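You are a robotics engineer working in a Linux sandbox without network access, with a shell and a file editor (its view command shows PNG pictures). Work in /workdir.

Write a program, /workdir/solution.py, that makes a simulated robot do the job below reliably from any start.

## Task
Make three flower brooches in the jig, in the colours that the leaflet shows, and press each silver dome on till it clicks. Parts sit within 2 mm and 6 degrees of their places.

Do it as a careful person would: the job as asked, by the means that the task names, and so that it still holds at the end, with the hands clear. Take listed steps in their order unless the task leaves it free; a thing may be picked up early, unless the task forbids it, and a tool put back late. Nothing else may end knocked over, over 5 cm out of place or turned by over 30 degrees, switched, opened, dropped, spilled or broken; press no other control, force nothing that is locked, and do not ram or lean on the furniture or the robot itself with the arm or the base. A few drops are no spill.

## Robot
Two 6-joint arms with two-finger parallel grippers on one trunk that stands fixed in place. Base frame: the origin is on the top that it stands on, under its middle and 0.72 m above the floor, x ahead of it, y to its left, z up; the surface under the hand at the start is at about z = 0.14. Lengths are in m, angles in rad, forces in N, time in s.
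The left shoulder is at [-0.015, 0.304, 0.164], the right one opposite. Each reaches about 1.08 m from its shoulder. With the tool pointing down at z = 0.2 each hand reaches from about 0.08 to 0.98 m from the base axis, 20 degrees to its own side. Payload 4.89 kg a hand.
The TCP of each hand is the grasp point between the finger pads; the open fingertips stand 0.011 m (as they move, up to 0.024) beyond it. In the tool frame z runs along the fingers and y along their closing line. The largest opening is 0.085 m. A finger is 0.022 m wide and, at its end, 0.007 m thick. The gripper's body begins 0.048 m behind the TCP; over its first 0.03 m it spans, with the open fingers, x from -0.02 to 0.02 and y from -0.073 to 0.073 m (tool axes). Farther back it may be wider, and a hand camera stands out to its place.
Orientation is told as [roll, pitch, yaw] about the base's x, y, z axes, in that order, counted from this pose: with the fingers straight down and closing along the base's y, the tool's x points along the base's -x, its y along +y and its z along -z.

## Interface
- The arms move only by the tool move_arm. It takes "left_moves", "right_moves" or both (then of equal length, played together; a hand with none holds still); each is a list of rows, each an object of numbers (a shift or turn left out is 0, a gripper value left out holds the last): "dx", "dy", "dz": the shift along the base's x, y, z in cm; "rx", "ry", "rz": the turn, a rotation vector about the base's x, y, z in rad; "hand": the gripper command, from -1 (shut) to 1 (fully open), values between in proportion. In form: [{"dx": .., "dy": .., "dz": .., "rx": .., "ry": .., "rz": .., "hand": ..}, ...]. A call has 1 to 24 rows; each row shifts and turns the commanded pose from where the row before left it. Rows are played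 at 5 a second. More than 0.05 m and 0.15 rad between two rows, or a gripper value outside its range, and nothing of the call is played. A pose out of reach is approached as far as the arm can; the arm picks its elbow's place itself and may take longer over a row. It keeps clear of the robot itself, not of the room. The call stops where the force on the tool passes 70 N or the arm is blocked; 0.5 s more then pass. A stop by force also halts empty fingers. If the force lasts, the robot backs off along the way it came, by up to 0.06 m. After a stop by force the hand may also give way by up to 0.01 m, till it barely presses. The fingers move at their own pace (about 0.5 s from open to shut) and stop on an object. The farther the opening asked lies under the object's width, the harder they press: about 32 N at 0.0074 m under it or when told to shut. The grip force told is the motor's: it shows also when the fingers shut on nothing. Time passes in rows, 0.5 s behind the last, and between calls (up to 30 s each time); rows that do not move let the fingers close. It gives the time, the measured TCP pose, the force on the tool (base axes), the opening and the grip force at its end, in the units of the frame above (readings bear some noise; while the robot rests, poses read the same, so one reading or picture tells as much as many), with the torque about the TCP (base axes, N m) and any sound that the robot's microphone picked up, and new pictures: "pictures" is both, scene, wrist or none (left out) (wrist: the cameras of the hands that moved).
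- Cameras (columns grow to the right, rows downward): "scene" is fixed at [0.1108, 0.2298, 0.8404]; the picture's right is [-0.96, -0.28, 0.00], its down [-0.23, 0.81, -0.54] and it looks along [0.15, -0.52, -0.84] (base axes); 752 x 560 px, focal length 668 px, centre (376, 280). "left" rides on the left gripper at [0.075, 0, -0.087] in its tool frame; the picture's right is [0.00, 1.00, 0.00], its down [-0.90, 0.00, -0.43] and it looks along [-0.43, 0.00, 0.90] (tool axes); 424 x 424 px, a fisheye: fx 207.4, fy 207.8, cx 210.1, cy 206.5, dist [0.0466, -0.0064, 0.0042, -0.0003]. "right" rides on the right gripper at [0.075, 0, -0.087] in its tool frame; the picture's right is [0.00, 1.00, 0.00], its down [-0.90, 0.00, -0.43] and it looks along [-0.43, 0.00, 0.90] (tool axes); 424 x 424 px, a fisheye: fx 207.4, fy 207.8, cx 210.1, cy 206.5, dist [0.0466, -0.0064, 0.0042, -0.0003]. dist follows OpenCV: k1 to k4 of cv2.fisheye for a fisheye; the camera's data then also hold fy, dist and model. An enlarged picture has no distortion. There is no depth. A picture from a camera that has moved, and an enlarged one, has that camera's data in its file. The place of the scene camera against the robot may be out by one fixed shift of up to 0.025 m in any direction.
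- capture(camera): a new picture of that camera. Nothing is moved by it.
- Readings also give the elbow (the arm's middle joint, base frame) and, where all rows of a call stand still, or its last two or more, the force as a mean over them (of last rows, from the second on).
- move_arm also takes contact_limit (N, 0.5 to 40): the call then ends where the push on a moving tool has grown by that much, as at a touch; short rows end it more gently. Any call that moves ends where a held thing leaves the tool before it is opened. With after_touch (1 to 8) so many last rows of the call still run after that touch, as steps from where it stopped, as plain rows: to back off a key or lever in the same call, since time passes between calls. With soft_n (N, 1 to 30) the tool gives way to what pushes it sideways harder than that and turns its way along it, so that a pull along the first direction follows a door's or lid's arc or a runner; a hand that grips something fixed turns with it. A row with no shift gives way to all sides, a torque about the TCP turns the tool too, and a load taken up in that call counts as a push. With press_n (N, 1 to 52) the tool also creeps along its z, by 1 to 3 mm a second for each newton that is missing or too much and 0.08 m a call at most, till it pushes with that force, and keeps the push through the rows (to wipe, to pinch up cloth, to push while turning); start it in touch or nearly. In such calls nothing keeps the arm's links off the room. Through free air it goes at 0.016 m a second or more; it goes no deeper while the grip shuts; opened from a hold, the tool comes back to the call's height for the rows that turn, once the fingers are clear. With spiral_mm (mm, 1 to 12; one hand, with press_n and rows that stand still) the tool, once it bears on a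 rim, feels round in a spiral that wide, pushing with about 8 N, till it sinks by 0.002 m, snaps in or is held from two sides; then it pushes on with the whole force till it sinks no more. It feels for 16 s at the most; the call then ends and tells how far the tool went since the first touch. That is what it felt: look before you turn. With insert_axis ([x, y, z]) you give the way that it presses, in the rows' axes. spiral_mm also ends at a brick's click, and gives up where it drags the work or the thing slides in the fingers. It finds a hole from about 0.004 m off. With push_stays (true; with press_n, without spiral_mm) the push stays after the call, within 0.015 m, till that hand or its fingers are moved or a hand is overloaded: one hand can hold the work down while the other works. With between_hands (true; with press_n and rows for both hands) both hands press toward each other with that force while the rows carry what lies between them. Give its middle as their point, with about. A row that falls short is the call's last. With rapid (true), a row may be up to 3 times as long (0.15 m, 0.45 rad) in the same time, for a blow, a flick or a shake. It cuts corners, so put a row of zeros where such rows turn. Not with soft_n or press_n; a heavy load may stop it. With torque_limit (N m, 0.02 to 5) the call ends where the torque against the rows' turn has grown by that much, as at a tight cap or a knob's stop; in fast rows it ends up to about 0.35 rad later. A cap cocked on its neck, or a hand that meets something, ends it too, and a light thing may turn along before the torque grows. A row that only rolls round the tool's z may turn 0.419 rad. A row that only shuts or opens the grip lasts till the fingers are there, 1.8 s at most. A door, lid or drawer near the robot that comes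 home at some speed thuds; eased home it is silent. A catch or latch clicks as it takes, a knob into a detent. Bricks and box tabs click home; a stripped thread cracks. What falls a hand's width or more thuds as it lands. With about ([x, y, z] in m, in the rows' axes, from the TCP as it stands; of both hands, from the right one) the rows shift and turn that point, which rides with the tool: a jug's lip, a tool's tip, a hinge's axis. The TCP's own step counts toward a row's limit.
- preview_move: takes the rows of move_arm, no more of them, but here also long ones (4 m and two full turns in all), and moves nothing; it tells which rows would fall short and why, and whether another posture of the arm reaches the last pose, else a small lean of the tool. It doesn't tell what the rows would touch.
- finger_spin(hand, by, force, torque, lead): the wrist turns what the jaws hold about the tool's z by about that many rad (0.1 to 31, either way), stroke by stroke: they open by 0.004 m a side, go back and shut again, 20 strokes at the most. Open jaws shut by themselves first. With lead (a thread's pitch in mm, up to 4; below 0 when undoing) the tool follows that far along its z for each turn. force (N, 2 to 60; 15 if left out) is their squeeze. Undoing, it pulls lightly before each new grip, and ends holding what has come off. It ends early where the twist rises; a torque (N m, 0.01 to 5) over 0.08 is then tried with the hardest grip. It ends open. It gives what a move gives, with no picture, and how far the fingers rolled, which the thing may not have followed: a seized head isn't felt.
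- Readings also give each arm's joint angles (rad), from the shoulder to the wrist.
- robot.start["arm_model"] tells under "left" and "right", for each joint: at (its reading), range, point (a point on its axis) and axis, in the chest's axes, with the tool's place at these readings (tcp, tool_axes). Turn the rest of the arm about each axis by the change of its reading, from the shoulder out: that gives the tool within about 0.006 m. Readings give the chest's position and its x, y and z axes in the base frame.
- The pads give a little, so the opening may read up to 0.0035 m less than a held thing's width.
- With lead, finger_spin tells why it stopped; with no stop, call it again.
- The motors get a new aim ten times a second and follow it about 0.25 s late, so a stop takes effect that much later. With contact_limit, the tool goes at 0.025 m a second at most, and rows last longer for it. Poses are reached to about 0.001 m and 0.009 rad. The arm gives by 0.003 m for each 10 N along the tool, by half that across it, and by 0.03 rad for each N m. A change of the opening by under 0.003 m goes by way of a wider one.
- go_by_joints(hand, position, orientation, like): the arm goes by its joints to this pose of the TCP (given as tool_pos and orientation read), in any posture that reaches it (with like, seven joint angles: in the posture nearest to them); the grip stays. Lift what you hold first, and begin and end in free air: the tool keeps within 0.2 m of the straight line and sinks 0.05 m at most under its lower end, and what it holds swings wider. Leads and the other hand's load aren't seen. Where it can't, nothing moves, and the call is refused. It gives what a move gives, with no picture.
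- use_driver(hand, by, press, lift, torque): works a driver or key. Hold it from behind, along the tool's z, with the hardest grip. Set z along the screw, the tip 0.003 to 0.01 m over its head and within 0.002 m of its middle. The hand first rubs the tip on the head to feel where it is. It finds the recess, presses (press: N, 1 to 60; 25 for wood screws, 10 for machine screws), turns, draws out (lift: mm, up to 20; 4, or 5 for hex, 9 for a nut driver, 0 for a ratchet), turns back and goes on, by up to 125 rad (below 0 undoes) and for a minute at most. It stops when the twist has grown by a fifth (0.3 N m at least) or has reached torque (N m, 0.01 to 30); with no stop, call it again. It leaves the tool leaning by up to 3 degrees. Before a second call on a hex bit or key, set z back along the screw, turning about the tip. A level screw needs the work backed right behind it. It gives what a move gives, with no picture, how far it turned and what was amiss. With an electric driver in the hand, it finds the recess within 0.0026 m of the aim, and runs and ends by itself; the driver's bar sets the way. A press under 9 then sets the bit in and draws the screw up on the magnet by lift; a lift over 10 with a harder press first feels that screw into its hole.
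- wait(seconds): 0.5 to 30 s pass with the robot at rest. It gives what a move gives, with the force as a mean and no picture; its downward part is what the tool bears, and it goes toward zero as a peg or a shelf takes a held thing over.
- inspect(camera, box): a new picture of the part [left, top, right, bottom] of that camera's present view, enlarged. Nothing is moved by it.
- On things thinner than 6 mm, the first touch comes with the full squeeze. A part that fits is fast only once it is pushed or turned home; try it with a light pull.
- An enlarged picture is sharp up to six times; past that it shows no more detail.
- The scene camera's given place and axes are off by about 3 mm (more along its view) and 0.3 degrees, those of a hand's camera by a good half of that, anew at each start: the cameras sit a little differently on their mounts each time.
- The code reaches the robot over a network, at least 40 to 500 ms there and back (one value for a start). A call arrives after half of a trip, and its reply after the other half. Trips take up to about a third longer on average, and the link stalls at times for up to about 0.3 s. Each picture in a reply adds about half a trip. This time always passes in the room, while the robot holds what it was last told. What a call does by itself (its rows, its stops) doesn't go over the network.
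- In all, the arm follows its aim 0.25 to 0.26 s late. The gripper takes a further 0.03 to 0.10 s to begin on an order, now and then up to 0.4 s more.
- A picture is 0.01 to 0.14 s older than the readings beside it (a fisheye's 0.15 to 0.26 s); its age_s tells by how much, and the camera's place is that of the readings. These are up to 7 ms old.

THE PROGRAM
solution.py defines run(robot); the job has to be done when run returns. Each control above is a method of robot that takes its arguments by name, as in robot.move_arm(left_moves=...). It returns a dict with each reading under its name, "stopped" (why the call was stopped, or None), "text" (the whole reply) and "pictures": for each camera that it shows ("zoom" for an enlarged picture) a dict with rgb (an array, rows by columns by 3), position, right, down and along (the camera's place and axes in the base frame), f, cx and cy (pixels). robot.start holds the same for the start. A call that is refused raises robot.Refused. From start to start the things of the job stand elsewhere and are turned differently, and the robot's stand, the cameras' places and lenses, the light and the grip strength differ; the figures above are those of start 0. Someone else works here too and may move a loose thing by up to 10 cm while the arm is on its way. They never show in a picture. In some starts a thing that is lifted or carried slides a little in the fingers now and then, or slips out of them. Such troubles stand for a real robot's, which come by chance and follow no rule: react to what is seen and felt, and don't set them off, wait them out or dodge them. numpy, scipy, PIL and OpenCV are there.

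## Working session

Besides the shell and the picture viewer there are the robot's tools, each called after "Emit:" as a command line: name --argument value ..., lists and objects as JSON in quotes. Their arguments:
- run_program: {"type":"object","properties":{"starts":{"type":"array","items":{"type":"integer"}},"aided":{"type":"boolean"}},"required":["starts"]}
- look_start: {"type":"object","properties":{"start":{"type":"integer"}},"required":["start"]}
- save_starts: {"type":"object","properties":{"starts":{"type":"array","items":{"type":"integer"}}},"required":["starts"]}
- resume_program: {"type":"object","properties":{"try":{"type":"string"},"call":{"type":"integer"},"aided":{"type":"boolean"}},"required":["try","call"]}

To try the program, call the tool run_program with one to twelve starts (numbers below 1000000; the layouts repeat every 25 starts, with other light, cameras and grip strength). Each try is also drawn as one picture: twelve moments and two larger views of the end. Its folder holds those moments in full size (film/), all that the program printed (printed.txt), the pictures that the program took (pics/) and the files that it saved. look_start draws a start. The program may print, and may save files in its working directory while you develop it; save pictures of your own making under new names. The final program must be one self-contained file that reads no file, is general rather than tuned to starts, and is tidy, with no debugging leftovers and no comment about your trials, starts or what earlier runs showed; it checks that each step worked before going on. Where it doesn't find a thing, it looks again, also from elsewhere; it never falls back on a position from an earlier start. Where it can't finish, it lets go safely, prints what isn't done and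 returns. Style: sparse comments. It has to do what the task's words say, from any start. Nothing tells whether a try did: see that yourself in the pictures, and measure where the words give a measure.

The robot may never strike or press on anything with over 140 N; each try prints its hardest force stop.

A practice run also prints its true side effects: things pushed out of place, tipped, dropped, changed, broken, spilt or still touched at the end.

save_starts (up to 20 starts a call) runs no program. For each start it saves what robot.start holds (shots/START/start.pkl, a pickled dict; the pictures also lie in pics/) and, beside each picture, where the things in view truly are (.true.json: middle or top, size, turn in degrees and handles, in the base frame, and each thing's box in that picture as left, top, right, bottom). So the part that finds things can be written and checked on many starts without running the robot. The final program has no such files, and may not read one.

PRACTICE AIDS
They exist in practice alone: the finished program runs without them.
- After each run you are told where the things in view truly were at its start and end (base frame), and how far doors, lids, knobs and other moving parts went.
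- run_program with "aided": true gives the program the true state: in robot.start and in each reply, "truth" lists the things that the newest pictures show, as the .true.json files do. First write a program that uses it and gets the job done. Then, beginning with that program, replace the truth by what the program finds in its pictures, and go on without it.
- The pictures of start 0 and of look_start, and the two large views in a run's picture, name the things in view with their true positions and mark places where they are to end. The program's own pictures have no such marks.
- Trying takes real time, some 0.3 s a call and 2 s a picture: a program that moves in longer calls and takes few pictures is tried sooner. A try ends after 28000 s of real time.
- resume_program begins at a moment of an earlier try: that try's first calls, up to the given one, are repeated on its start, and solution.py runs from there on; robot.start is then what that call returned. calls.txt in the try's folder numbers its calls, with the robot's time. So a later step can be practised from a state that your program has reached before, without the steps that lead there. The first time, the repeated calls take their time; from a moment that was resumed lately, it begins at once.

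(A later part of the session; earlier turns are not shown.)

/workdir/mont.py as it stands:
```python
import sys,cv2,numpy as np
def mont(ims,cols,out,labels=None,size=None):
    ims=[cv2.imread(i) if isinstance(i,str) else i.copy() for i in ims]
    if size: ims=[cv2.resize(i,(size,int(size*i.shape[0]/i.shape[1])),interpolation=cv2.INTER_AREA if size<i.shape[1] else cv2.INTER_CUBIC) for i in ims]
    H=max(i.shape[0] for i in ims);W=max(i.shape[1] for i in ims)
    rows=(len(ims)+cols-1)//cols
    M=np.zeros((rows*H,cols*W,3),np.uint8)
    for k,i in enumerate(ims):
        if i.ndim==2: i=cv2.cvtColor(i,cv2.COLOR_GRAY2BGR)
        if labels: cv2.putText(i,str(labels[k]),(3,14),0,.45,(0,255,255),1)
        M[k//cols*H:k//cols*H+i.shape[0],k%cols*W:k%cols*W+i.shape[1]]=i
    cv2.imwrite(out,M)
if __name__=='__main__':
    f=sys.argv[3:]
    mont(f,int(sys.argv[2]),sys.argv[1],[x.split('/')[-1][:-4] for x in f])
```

View /workdir/v/a.png

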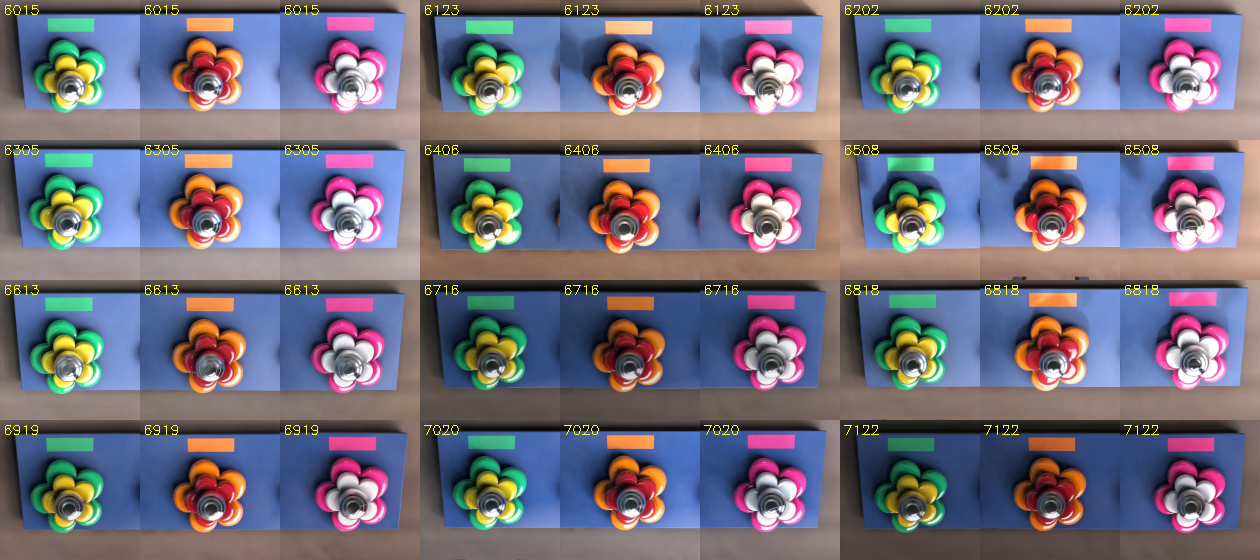

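```bash
cd /workdir && md5sum solution.py && wc -l solution.py && ls && cat strip.py
```

```text
cd1794766d1992d947b2b25289b53ecd  solution.py
1202 solution.py
aided.py
base.py
build.sh
col.pkl
data.py
ends.py
ev.sh
f.sh
fits.pkl
fix.pkl
gaps.py
geo.py
lay.py
miss.py
mont.py
old
pics
runs
seqs.pkl
shots
show.py
solution.py
src
start0
strip.py
t1.py
t10.py
t11.py
t12.py
t13.py
t14.py
t15.py
t16.py
t17.py
t18.py
t19.py
t2.py
t20.py
t21.py
t22.py
t23.py
t24.py
t25.py
t26.py
t27.py
t28.py
t29.py
t3.py
t4.py
t5.py
t6.py
t7.py
t8.py
t9.py
truth.py
v
vis.py
import sys,glob,cv2,json,numpy as np
from mont import mont
d='runs/'+sys.argv[1]
L=[l.split() for l in open(d+'/calls.txt')]
ins=[l for l in L if l[3]=='inspect']
f=sorted(glob.glob(d+'/pics/*_zoom.png'),key=lambda p:int(p.split('/')[-1].split('_')[0]))
assert len(f)==len(ins),(len(f),len(ins))
ims=[];lab=[]
for p,l in zip(f,ins):
    if any(int(a)<=int(l[0])<=int(b) for a,b in (r.split('-') for r in sys.argv[2].split(','))):
        ims.append(cv2.resize(cv2.imread(p),(int(sys.argv[3]),)*2,interpolation=cv2.INTER_AREA)); lab.append(l[0])
mont(ims,1280//int(sys.argv[3]),'v/a.png',lab); print(len(ims))
```

```bash
cd /workdir && cat solution.py | head -c 29000
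```

```text
"""Make three flower brooches in the jig, using the right arm and its hand camera."""
import math
from contextlib import suppress
from dataclasses import dataclass, field
from functools import partial

import cv2
import numpy as np
from scipy import ndimage
from scipy.optimize import minimize
from scipy.spatial.transform import Rotation

PI = math.pi
FIFTH = 2 * PI / 5
UP = np.array([0., 0., 1.])
LEVEL = np.eye(3)[:2]


@dataclass(frozen=True)
class Kind:
    name: str
    radius: float
    width: float          # between the pads
    tips: float           # fingertips over its underside when gripped
    entry: float          # height of its underside as it meets the pocket or post
    seat: float           # height of its underside in the brooch
    proof: float          # least edge score that counts as seeing it
    colours: tuple = ()
    petal: tuple = ()     # distance from the middle, radius, height


BACK = Kind('back', .012, .006, .011, .016, .010, .51)
LARGE = Kind('large flower', .0256, .048, .001, .041, .0185, .58,
             ('pink', 'orange', 'green'), (.01525, .01035, .0046))
SMALL = Kind('small flower', .0179, .033, .001, .041, .0268, .61,
             ('red', 'yellow', 'white'), (.01065, .0072, .0044))
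DOME = Kind('dome', .009, .0175, .0018, .041, .0345, .44)
KINDS = (BACK, LARGE, SMALL, DOME)
WAIST = .0045             # height of a part's widest place
HUES = {'pink': 330, 'orange': 28, 'green': 145, 'red': 357, 'yellow': 50}

JIG_HALF = np.array([.033, .11])
JIG_TOP = .016
POCKETS = np.array([[.007, y, 0] for y in (-.075, 0, .075)])


@dataclass(eq=False)
class Part:
    kind: Kind
    position: np.ndarray  # middle of its underside
    yaw: float            # direction of a petal
    score: float
    colour: str = ''
    axis: np.ndarray = field(default_factory=UP.copy)
    tried: list = field(default_factory=list)

    @property
    def seen(self):
        return self.score > self.kind.proof

    @property
    def tipped(self):
        return self.axis[2] < (.85 if self.kind is BACK else .98)

    @property
    def mislaid(self):
        return self.axis[2] < .98 or self.position[2] > .005


class Unfinished(Exception):
    pass


def wrap(angle, period=2 * PI):
    return (angle + period / 2) % period - period / 2


def heading(yaw):
    return np.array([math.cos(yaw), math.sin(yaw), 0.])


def turned(points, yaw):
    return points @ Rotation.from_euler('z', yaw).as_matrix().T


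def apart(a, b):
    return np.linalg.norm(np.asarray(a)[..., :2] - np.asarray(b)[..., :2], axis=-1)


def lattice(reach, step, axes=LEVEL):
    ticks = np.arange(-round(reach / step), round(reach / step) + 1) * step
    return np.stack(np.meshgrid(ticks, ticks, indexing='ij'), -1) @ axes


# Outlines are arrays of edge samples, each row a point and its tangent.

def arc(radius, z, centre=(0, 0), middle=0., half=PI, count=36):
    a = middle + half * ((2 * np.arange(count) + 1) / count - 1)
    c, s = np.cos(a), np.sin(a)
    return np.column_stack([centre[0] + radius * c, centre[1] + radius * s, z + 0 * a, -s, c, 0 * a])


def segment(a, b, count):
    a, b = np.array(a, float), np.array(b, float)
    points = a + np.outer(np.arange(count) + .5, b - a) / count
    return np.hstack([points, np.tile((b - a) / math.dist(a, b), (count, 1))])


def rectangle(centre, half, z, step):
    corners = [(*(np.array(centre) + np.multiply(half, s)), z) for s in ((-1, -1), (1, -1), (1, 1), (-1, 1))]
    return np.vstack([segment(a, b, round(math.dist(a, b) / step))
                      for a, b in zip(corners, corners[1:] + corners[:1])])


def placed(outline, position, yaw=0.):
    return np.hstack([turned(outline[:, :3], yaw) + position, turned(outline[:, 3:], yaw)])


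def part_outline(kind, eye, yaw):
    """The edges that a part standing at the origin shows to a camera at `eye`."""
    near = math.atan2(eye[1], eye[0])
    if kind is BACK:
        side = .003 * heading(near + PI / 2)
        lean = round(16 * min(1., math.hypot(*eye[:2]) / eye[2]))
        post = [segment(s * side + .011 * UP, s * side + .029 * UP, lean) for s in (-1, 1) if lean]
        return np.vstack([arc(.01195, .0086, count=48), arc(.0016, .0316, count=12), arc(.003, .0298, count=18),
                          arc(.0119, .0015, middle=near, half=1.2, count=10)] + post)
    if kind is DOME:
        return np.vstack([arc(.0078, .0102, count=44), arc(.0035, .0129, count=20), arc(.0044, .012, count=20),
                          arc(.0059, .0114, middle=near, half=1.8, count=12),
                          arc(.0066, .0104, middle=near, half=1.8, count=12),
                          arc(.0088, .0007, middle=near, half=1.3, count=14)])
    distance, radius, z = kind.petal
    rim = np.vstack([arc(radius, z, distance * heading(a), a, 1.35, 16) for a in yaw + FIFTH * np.arange(5)])
    # The rim is rounded, so its silhouette runs low on the near side and high on the far side.
    out, ray = np.cross(rim[:, 3:], UP), eye - rim[:, :3]
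    slope = np.arctan2(-(out * ray).sum(1), ray[:, 2])[:, None]
    rim[:, :3] += .0055 * (out * (np.cos(slope) - 1) + UP * np.sin(slope))
    return rim


def side_outline(kind, eye):
    """The edges of a back or dome that is seen from the side or from below."""
    near, below = math.atan2(eye[1], eye[0]), -eye[2] / np.linalg.norm(eye)
    slant = math.sqrt(1 - below ** 2) + 1e-6

    def flanks(radius, low, high):
        side, count = radius * heading(near + PI / 2), round(slant * (high - low) / .001)
        return [segment(s * side + low * UP, s * side + high * UP, count) for s in (-1, 1) if count > 0]

    def near_half(radius, z, count):
        return arc(radius, z, middle=near, half=1.55, count=count)

    if kind is BACK:
        front, rear = (.0004, .0084) if below > 0 else (.0084, .0004)
        return np.vstack([arc(.0119, front, count=40), near_half(.0119, rear, 20), *flanks(.0119, .0004, .0084),
                          *flanks(.003, .0084 + .0119 * max(0, below) / slant, .03)])
    if below > .1:
        rings = [arc(.009, 0, count=46), arc(.004, 0, count=24), near_half(.0086, .009, 20)]
    else:
        steps = (.0078, .0102), (.0066, .0104), (.0059, .0114), (.0035, .0129)
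        rings = [near_half(.009, 0, 26)] + [near_half(*step, 12) for step in steps]
    return np.vstack(rings + 2 * flanks(.009, 0, .008))


def fallen_outline(kind, eye, waist, attitude):
    """The edges of a part that is turned any way about its waist."""
    eye = attitude.inv().apply(eye - waist) + WAIST * UP
    from_above = kind.petal or eye[2] > .6 * np.linalg.norm(eye)
    outline = part_outline(kind, eye, 0.) if from_above else side_outline(kind, eye)
    return np.hstack([attitude.apply(outline[:, :3] - WAIST * UP) + waist, attitude.apply(outline[:, 3:])])


def attitudes(kind):
    """For each tilt at which a part may lie, a coarse choice of ways to be turned."""
    tilts = (.1, .3, .55, .8) if kind.petal else (.01, .5, 1.1, 1.6, 2.) + (2.4, 3.1) * (kind is DOME)
    spins = np.arange(6) * FIFTH / 6 if kind.petal else [0.]
    return [[Rotation.from_euler('zyz', [spin - toward, tilt, toward])
             for toward in np.linspace(-PI, PI, round(1 + 20 * math.sin(tilt)), endpoint=False) for spin in spins]
            for tilt in tilts]


def jig_outline():
    tabs = [rectangle((-.0265, y), (.00405, .0151), JIG_TOP, .003) for y in POCKETS[:, 1]]
    rims = [arc(.0126, JIG_TOP, pocket, count=24) for pocket in POCKETS]
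    return np.vstack([rectangle((0, 0), (.0333, .11), JIG_TOP, .008)] + tabs + rims)


def tint(rgb):
    """Log brightness and two log colour ratios, the ratios weighted up against shadows."""
    r, g, b = np.moveaxis(np.log(rgb + 10), -1, 0)
    return np.stack([(r + g + b) / 3, 2 * (r - g), 2 * (g - b)], -1)


def gradients(image):
    return [cv2.Sobel(image, -1, i, 1 - i) / 8 for i in (1, 0)]


def edge_field(rgb, sigma):
    """Edge directions as double-angle vectors, evened out for local contrast."""
    gx, gy = gradients(sigma * tint(cv2.GaussianBlur(rgb, (0, 0), sigma)))
    strength = np.sqrt((gx * gx + gy * gy).sum(2)) + 1e-6
    level = cv2.GaussianBlur(strength, (0, 0), 2.5 * sigma) + strength / 2 + .012
    return np.dstack([(gx * gx - gy * gy).sum(2), 2 * (gx * gy).sum(2)]) / (strength * level)[..., None]


def normals(tangents, balanced):
    """What an edge field holds along these tangents; balanced, they do not answer to mere stripes."""
    angle = 2 * np.arctan2(tangents[:, 1], tangents[:, 0])
    vectors = -np.column_stack([np.cos(angle), np.sin(angle)])
    return (vectors - balanced * vectors.mean(0)) / len(vectors)


class View:
    """An undistorted picture whose camera pose is corrected by `fix` (shift and turn, camera axes)."""

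    def __init__(self, picture, fix=np.zeros(6)):
        self.picture = picture
        self.rgb = np.asarray(picture['rgb'], np.float32)
        self.focal, self.centre = picture['f'], np.array([picture['cx'], picture['cy']])
        self.fields = {}
        self.correct(fix)

    def correct(self, fix):
        axes = np.array([self.picture[name] for name in ('right', 'down', 'along')], float).T
        self.eye = np.array(self.picture['position']) + axes @ fix[:3]
        self.axes = axes @ Rotation.from_rotvec(fix[3:]).as_matrix()

    def project(self, points):
        local = (points - self.eye) @ self.axes
        return self.centre + self.focal * local[..., :2] / np.maximum(local[..., 2:], 1e-3)

    def rays(self, pixels):
        return np.column_stack([(pixels - self.centre) / self.focal, np.ones(len(pixels))]) @ self.axes.T

    def at_height(self, point, z):
        """What lies on the same line of sight as `point`, at another height."""
        return self.eye + (point - self.eye) * (z - self.eye[2]) / (point[2] - self.eye[2])

    def covers(self, points, margin=2):
        pixels = self.project(points)
        return ((pixels > margin) & (pixels < np.array(self.rgb.shape[1::-1]) - 1 - margin)).all(-1)

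    def sample(self, image, points):
        pixels = self.project(points).astype(np.float32)
        return cv2.remap(image, pixels[..., 0], pixels[..., 1], cv2.INTER_LINEAR)

    def support(self, outline, shifts, blur, balanced=False):
        """How well the picture's edges, blurred by `blur` m, bear out an outline at each shift (-1 to 1)."""
        points = outline[:, :3] + shifts.mean(0)
        depth = (points.mean(0) - self.eye) @ self.axes[:, 2]
        sigma = round(2 * float(np.clip(blur * self.focal / depth, 1, 12))) / 2
        if sigma not in self.fields:
            self.fields[sigma] = edge_field(self.rgb, sigma)
        along = self.project(points + 1e-4 * outline[:, 3:]) - self.project(points)
        edges = self.sample(self.fields[sigma], outline[:, :3] + shifts[:, None])
        return np.einsum('spc,pc->s', edges, normals(along, balanced))


def align(view, outline_at, position, reach, yaws, lever, axes=LEVEL):
    """Coarse-to-fine search for the position and yaw at which an outline fits best."""
    for step in (.0008, .0003, .0001) if lever else (.0003, .0001):
        shifts = lattice(reach, step, axes).reshape(-1, 3)
        scores = np.array([view.support(outline_at(position, yaw), shifts, step) for yaw in yaws])
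        i, j = np.unravel_index(scores.argmax(), scores.shape)
        position, yaw = position + shifts[j], yaws[i]
        reach = min(reach, 1.6 * step)
        yaws = yaw + np.linspace(-1, 1, 7) * 1.6 * step / lever if lever else [yaw]
    return position, yaw, float(scores.max())


def fit_part(view, kind, guess, reach, axes=LEVEL):
    def outline_at(position, yaw):
        return placed(part_outline(kind, view.eye - position, yaw), position)

    yaws, lever = (np.arange(12) * FIFTH / 12, kind.petal[0]) if kind.petal else ([0.], 0)
    part = Part(kind, *align(view, outline_at, guess, reach, yaws, lever, axes))
    if kind.petal:
        part.colour = petal_colour(view, part)
    return part


def fit_fallen(views, kind, ray, floor):
    """The pose of a part that lies anyhow on the `floor`, along a row of points, from views on two sides."""
    def support(waist, attitude, shifts, blur):
        return np.mean([view.support(fallen_outline(kind, view.eye, waist, attitude), shifts, blur, True)
                        for view in views], 0)

    def cost(x, blur):
        return -support(x[:3] / 1000, Rotation.from_rotvec(x[3:] / 20) * attitude, np.zeros((1, 3)), blur)[0]

    middle, seeds, fits = ray.mean(0), [], []
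    shifts = (ray[:, None, None] - middle + lattice(.008, .001)).reshape(-1, 3)
    for choices in attitudes(kind):
        scores = np.array([support(middle, choice, shifts, .0007) for choice in choices])
        seeds += [(choices[i], middle + shifts[scores[i].argmax()]) for i in np.argsort(-scores.max(1))[:3]]
    for attitude, waist in seeds:
        x = np.append(1000 * waist, np.zeros(3))
        for blur in (.0007, .0003):
            x = minimize(cost, x, (blur,), 'BFGS', options=dict(eps=.05, gtol=1e-3, maxiter=25)).x
        axes = (Rotation.from_rotvec(x[3:] / 20) * attitude).as_matrix()
        first, _, axis = axes.T
        extremes = x[:3] / 1000 + np.vstack([arc(.9 * kind.radius, 0)[:, :3], .026 * UP * (kind is BACK)]) @ axes.T
        sunken = (floor(extremes) - extremes[:, 2]).max() > .006
        # Seen from below, a dome or back is a plain ring, which other things pass for too easily.
        doubt = {DOME: .1, BACK: 1.}.get(kind, 0.) if axis[2] < -.7 else 0.
        score = -cost(x, blur) - doubt - sunken
        fits.append(Part(kind, x[:3] / 1000 - WAIST * axis, math.atan2(first[1], first[0]), score, axis=axis))
    part = max(fits, key=lambda fit: fit.score)
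    if kind.petal:
        part.colour = petal_colour(views[0], part)
    return part


def fit_jig(view, guess, yaws, reach):
    """With a single yaw, only the position is sought, from the part of the jig that is in view."""
    outline = jig_outline()
    if len(yaws) == 1:
        outline = outline[view.covers(placed(outline, guess, yaws[0])[:, :3], 8)]
    return align(view, lambda position, yaw: placed(outline, position, yaw), guess, reach, yaws,
                 .06 if len(yaws) > 1 else 0)


def petal_colour(view, part):
    """Judged by the most vivid spots, since bright light washes the rest out."""
    angles = (part.yaw + FIFTH * np.arange(5)[:, None] + np.linspace(-.2, .2, 9)).ravel()
    spokes = np.cross(part.axis, [heading(a - PI / 2) for a in angles])
    points = part.position + .006 * part.axis + np.multiply.outer(part.kind.radius * np.linspace(.76, .91, 5), spokes)
    rgb = view.sample(cv2.GaussianBlur(view.rgb, (0, 0), 1), points).reshape(-1, 3)
    vivid = np.median(rgb[np.argsort(np.ptp(rgb, axis=1))[-len(rgb) // 5:]], 0)
    red, green, blue = vivid / (vivid.max() + 20)
    if 'white' in part.kind.colours and min(red, green) - blue < .17 and red - max(green, blue) < .35:
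        return 'white'
    hue = cv2.cvtColor(vivid[None, None] / 255, cv2.COLOR_RGB2HSV)[0, 0, 0]
    return min((c for c in part.kind.colours if c in HUES), key=lambda c: abs(wrap(hue - HUES[c], 360)))


def upright_shapes():
    return [arc(.012, 0, count=90), arc(.008, 0, count=60)] + [
        part_outline(kind, UP, yaw) for kind in (LARGE, SMALL) for yaw in np.arange(9) * FIFTH / 9]


def candidates(view, centre, half, shapes, least):
    """Places at the height of `centre` where a wide view shows one of the shapes, best first."""
    step, size = .001, 41
    points = lattice(half, step) + centre
    inside = view.covers(points, 5)
    edges = edge_field(view.sample(view.rgb, points), 1.2) * inside[..., None]
    best = 0
    for shape in shapes:
        kernel = np.zeros((2 * size + 1, 2 * size + 1, 2), np.float32)
        i, j = (np.round(shape[:, :2] / step).astype(int) + size).T
        np.add.at(kernel, (i, j), normals(shape[:, [4, 3]], True))
        best = np.maximum(best, sum(cv2.filter2D(edges[..., c], -1, kernel[..., c], borderType=cv2.BORDER_CONSTANT)
                                    for c in (0, 1)))
    peaks = (best == ndimage.maximum_filter(best, 35)) & (best > least) & inside
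    return points[peaks][np.argsort(-best[peaks])]


def calibrate(views, position, yaw):
    """Fit the hand camera's mounting error and the jig's pose to views from several sides."""
    outline, still = jig_outline(), np.zeros((1, 3))
    scale = np.array([.001, .001, .01] + [.001] * 3 + [.007] * 3)

    def cost(x, blur):
        x = x * scale
        jig = placed(outline, position + [x[0], x[1], 0], yaw + x[2])
        for view in views:
            view.correct(x[3:])
        return -np.mean([view.support(jig, still, blur)[0] for view in views])

    x = np.zeros(9)
    for blur in (.003, .0014, .0005):
        x = minimize(cost, x, (blur,), 'BFGS', options=dict(eps=.02, gtol=1e-4, maxiter=60)).x
    score, x = -cost(x, blur), x * scale
    return x[3:], position + [x[0], x[1], 0], yaw + x[2], score


def panels(view):
    """Corners of the dark oblongs on paper: the leaflet's drawings of the jig."""
    brightness = tint(cv2.GaussianBlur(view.rgb, (0, 0), 1))[..., 0]
    paper = ndimage.grey_closing(cv2.medianBlur(brightness, 5), int(.17 * view.focal))
    dark = ndimage.binary_opening(paper - brightness > .35, np.ones((int(view.focal / 90) | 1,) * 2))
    found = []
    for contour in cv2.findContours(dark.astype(np.uint8), cv2.RETR_LIST, cv2.CHAIN_APPROX_NONE)[0]:
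        hull = cv2.convexHull(contour)
        corners = cv2.approxPolyDP(hull, .025 * cv2.arcLength(hull, True), True)[:, 0].astype(np.float32)
        if len(corners) != 4 or cv2.contourArea(contour) < .8 * cv2.contourArea(hull):
            continue
        sides = np.linalg.norm(corners - np.roll(corners, -1, 0), axis=1)
        if sides[0] < sides[1]:
            corners, sides = np.roll(corners, 1, 0), np.roll(sides, 1)
        if sides[0] > .15 * view.focal and 2 < sides[::2].sum() / sides[1::2].sum() < 6:
            found.append(corners)
    return found


def read_panel(view, corners):
    """The flowers of a drawing from above, in the jig's frame: a large and a small one for each pocket."""
    size, height, per_metre = (520, 220), 10., 2000
    target = np.array([(-1, -1), (1, -1), (1, 1), (-1, 1)]) * JIG_HALF[::-1] * per_metre + np.divide(size, 2)
    readings = []
    for ordered in (corners, np.roll(corners, 2, 0)):
        warp = cv2.getPerspectiveTransform(ordered, np.float32(target))
        flat = cv2.warpPerspective(view.rgb, warp, size, borderMode=cv2.BORDER_REPLICATE)
        paper = np.median(flat[np.r_[:30, -30:0]], (0, 1))
        sheet = View(dict(rgb=flat * 220 / (paper + 1), position=height * UP, right=(0, 1, 0), down=(1, 0, 0),
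                          along=-UP, f=per_metre * height, cx=size[0] / 2, cy=size[1] / 2))
        position, yaw, _ = fit_jig(sheet, np.zeros(3), [-.01, 0., .01], .002)
        flowers = [{kind: fit_part(sheet, kind, position + turned(pocket, yaw), .002) for kind in (LARGE, SMALL)}
                   for pocket in POCKETS]
        for part in (part for pair in flowers for part in pair.values()):
            part.yaw -= yaw
        readings.append((np.mean([part.score for pair in flowers for part in pair.values()]), flowers))
    return max(readings, key=lambda reading: reading[0])


DOWN = np.diag([-1., 1., -1.])
UPRIGHT_REACH = .268      # nearer to its base than this, the arm has to lean the hand
HAND_LENGTH = .245        # from the TCP to the wrist
LOW_REACH = .54           # farther ahead, a hand that hovers low would brush the leaflets
CARRY = .055              # clears the posts and domes in the jig
CELL = .002
MAP = lattice(.6, CELL) + [.3, -.25, 0]
TILES = ((.43, -.25), (.43, .02), (.16, 0), (.16, -.27), (.17, -.55), (.43, -.52))
MORE_TILES = ((.08, -.1), (.3, -.4), (.32, -.65), (.5, -.4), (.5, -.12), (.32, .1), (.3, -.14))
HAND = np.vstack([[(x, y, z) for x in (-.02, .02) for y in (-.068, .068) for z in (-.048, -.078)],
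                  [(.098, y, -.087) for y in (-.02, .02)]] + [arc(.052, z, count=12)[:, :3] for z in (-.08, -.13)])


class Lost(Exception):
    """The part is no longer between the fingers."""


class Blocked(Exception):
    """The hand met something in what should have been free air."""


def frame(yaw, pitch=0., roll=0.):
    return Rotation.from_euler('xyz', [roll, pitch, yaw]).as_matrix() @ DOWN


def tip_length(opening):
    """How far the fingertips stand beyond the TCP; they swing on arcs."""
    return math.sqrt(.05715 ** 2 - (opening / 2 - .006) ** 2) - .033


def cell_of(points):
    index = np.round((np.asarray(points)[..., :2] - MAP[0, 0, :2]) / CELL).astype(int)
    return tuple(np.moveaxis(np.clip(index, 0, len(MAP) - 1), -1, 0))


def next_aim(misses, rim, play=.0007, chamfer=.0022):
    """The likeliest place of a hole, given where a part has met its rim: the nearer it was, the deeper it sank."""
    spots = lattice(5 * play, play / 3).reshape(-1, 3)
    odds = np.exp(-(apart(spots, (0, 0)) / (2.5 * play)) ** 2)
    rims = [np.full(len(spots), rim)]
    for miss in misses:
        odds *= 1 - .9 * np.exp(-(apart(spots, miss) / play) ** 2)
        rims.append(miss[2] + np.maximum(chamfer - apart(spots, miss), 0))
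    odds /= (1 + ((rims - np.mean(rims, 0)) / .0004) ** 2).prod(0)
    return spots[odds.argmax()]


@dataclass
class Grasp:
    position: np.ndarray
    yaw: float
    pitch: float
    width: float

    def raised(self, height):
        """A leaning hand rises outward, where it has room."""
        return self.position + height * (UP + .85 * math.tan(self.pitch) * heading(self.yaw))


@dataclass
class Hold:
    part: Part
    grasp: Grasp
    offset: np.ndarray    # of the part, in the tool's frame
    axis: np.ndarray      # likewise
    turn: float           # of the part against the tool
    width: float


def grasp_on(part, yaw, pitch=0., inset=0.):
    """An upright hand takes a flower along a petal, a leaning one across the two widest petals."""
    kind, ahead, side = part.kind, heading(yaw), heading(yaw + PI / 2)
    centre, width = part.position + kind.tips * part.axis + inset * ahead, kind.width
    if part.tipped:
        centre, width = part.position + WAIST * part.axis, width if kind.petal else 2 * kind.radius
        centre[2] = max(centre[2] - .007, .001)
    elif kind.petal:
        petals = np.array([kind.petal[0] * heading(part.yaw + i * FIFTH) for i in range(5)])
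        left, right = petals[np.argmax(petals @ side)], petals[np.argmin(petals @ side)]
        width = (left - right) @ side + 2 * kind.petal[1]
        centre = centre + ((left + right) / 2 if pitch else side * ((left + right) @ side) / 2)
    if pitch:
        centre = centre + .004 * math.tan(PI / 4 - pitch) * ahead
    lowest_corner = [-.011 if pitch else 0, 0, tip_length(width)]
    return Grasp(centre - frame(yaw, pitch) @ lowest_corner, yaw, pitch, width)


def righting(axis):
    """The hand's pitch that best stands up a part with this axis in the tool's frame, and the tilt then left."""
    pitch = float(np.clip(math.atan2(axis[0], -axis[2]), -.75, .95))
    return pitch, math.acos(min(1., (frame(0, pitch) @ axis)[2]))


class Arm:
    def __init__(self, robot):
        self.robot, self.reply = robot, robot.start
        chest = np.array(robot.start['chest axes']).T
        first_joint = robot.start['chest position'] + chest @ robot.start['arm_model']['right']['point'][0]
        self.base = first_joint * [1, 1, 0]
        self.lens = robot.start['pictures']['right']
        self.mount = self.axes.T @ (self.lens['position'] - self.position)
        self.mount_axes = self.axes.T @ np.array([self.lens[name] for name in ('right', 'down', 'along')]).T
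        self.fix = np.zeros(6)
        self.hold = None
        self.clicked = False

    @property
    def position(self):
        return np.array(self.reply['right_tool_pos'])

    @property
    def yaw(self):
        return self.reply['right_orientation'][2]

    @property
    def pitch(self):
        return self.reply['right_orientation'][1]

    @property
    def axes(self):
        return frame(*self.reply['right_orientation'][::-1])

    @property
    def opening(self):
        return self.reply['right_grip_width']

    @property
    def load(self):
        """Where the underside of the held part is."""
        return self.position + self.axes @ self.hold.offset

    def bearing(self, point):
        return math.atan2(point[1] - self.base[1], point[0] - self.base[0])

    def play(self, **arguments):
        """Play rows and tell whether they were stopped short."""
        self.reply = self.robot.move_arm(**arguments)
        self.clicked |= 'snap' in self.reply['text']
        if self.hold and self.opening < self.hold.width - .003:
            self.hold = None
            raise Lost('a part slipped out')
        if 'passed its limit' in (self.reply['stopped'] or ''):
            raise Blocked('the hand met something')
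        return self.reply['stopped']

    def park_left(self):
        shift = 100 * (np.array([.4, .45, .32]) - self.reply['left_tool_pos'])
        count = math.ceil(np.linalg.norm(shift) / 4)
        self.play(left_moves=[dict(zip(('dx', 'dy', 'dz'), (shift / count).tolist()))] * count)

    def rows(self, poses):
        rows, (position, axes) = [], (self.position, self.axes)
        for next_position, next_axes in poses:
            change = [*(100 * (next_position - position)), *Rotation.from_matrix(next_axes @ axes.T).as_rotvec()]
            rows.append(dict(zip(('dx', 'dy', 'dz', 'rx', 'ry', 'rz'), map(float, change))))
            position, axes = next_position, next_axes
        return rows

    def path(self, goal, yaw, pitch, step):
        """A straight line, bent round the arm's base and turning within the wrist's range."""
        ends = [[*point, self.bearing(point) + wrap(turn - self.bearing(point) + .4) - .4, lean,
                 min(apart(point, self.base), .3)]
                for point, turn, lean in ((self.position, self.yaw, self.pitch), (goal, yaw, pitch))]
        way = np.linspace(*ends, 100)
        outward = (way[:, :3] - self.base) * [1, 1, 0]
        way[:, :3] += outward * np.maximum(way[:, 5] / np.linalg.norm(outward, axis=1) - 1, 0)[:, None]
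        change = np.diff(way, axis=0)
        effort = np.maximum(np.linalg.norm(change[:, :3], axis=1) / step, np.hypot(*change[:, 3:5].T) / .125)
        effort = np.append(0, np.cumsum(effort + 1e-9))
        marks = np.linspace(0, effort[-1], math.ceil(effort[-1]) + 1)[1:]
        way = np.column_stack([np.interp(marks, effort, column) for column in way.T])
        return [(row[:3], frame(*row[3:5])) for row in way]

    def go(self, goal, yaw=None, pitch=0., step=.04, **limits):
        """Move the TCP; False if it met something on the way."""
        yaw = self.yaw if yaw is None else yaw
        for _ in range(8):
            rows = self.rows(self.path(np.array(goal, float), yaw, pitch, step))
            stopped = self.play(right_moves=rows[:24], **limits)
            if stopped and 'left the tool' not in stopped:
                return False
            if not stopped and len(rows) <= 24:
                break
        return True

    def settle(self, goal, yaw, pitch=0., within=.0005, level=.0007, **limits):
        for _ in range(5):
            if apart(goal, self.position) < within and abs(goal[2] - self.position[2]) < level:
                break
            if not self.go(goal, yaw, pitch, **limits):
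                return False
        return True

    def shift(self, height, step=.02, **limits):
        """Move straight up or down; False if it met something."""
        count = max(1, math.ceil(abs(height) / step))
        return not any(self.play(right_moves=[dict(dz=100 * height / count)] * min(24, count - i), **limits)
                       for i in range(0, count, 24))

    def rise(self, height):
        if self.position[2] < height - .005:
            here = Grasp(self.position, self.yaw, self.pitch if self.pitch > .1 else 0., 0.)
            lift, cramped = height - self.position[2], apart(self.position, self.base) < UPRIGHT_REACH
            self.go(here.raised(lift) if cramped else self.position + lift * UP, here.yaw, here.pitch, step=.02)

    def grip(self, opening):
        self.play(right_moves=[dict(hand=float(np.clip(opening / .0425 - 1, -1, 1)))])

    def let_go(self, gap=.008):
        self.hold = None
        self.grip(self.opening + gap)

    def reaches(self, grasp):
        poses = [(grasp.raised(height), frame(grasp.yaw, grasp.pitch)) for height in (.06, .04, .02, .01, 0)]
        way = self.path(poses[0][0], grasp.yaw, grasp.pitch, .2)
        rows = self.rows(way[-2::-3][::-1] + poses)
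        return 'fall short' not in self.robot.preview_move(right_moves=rows)['text']

    def look_at(self, points):
        """An enlarged picture of the part of the fisheye's view that holds these points."""
        local = (points - self.position - self.axes @ self.mount) @ self.axes @ self.mount_axes
        off_axis = np.hy
```

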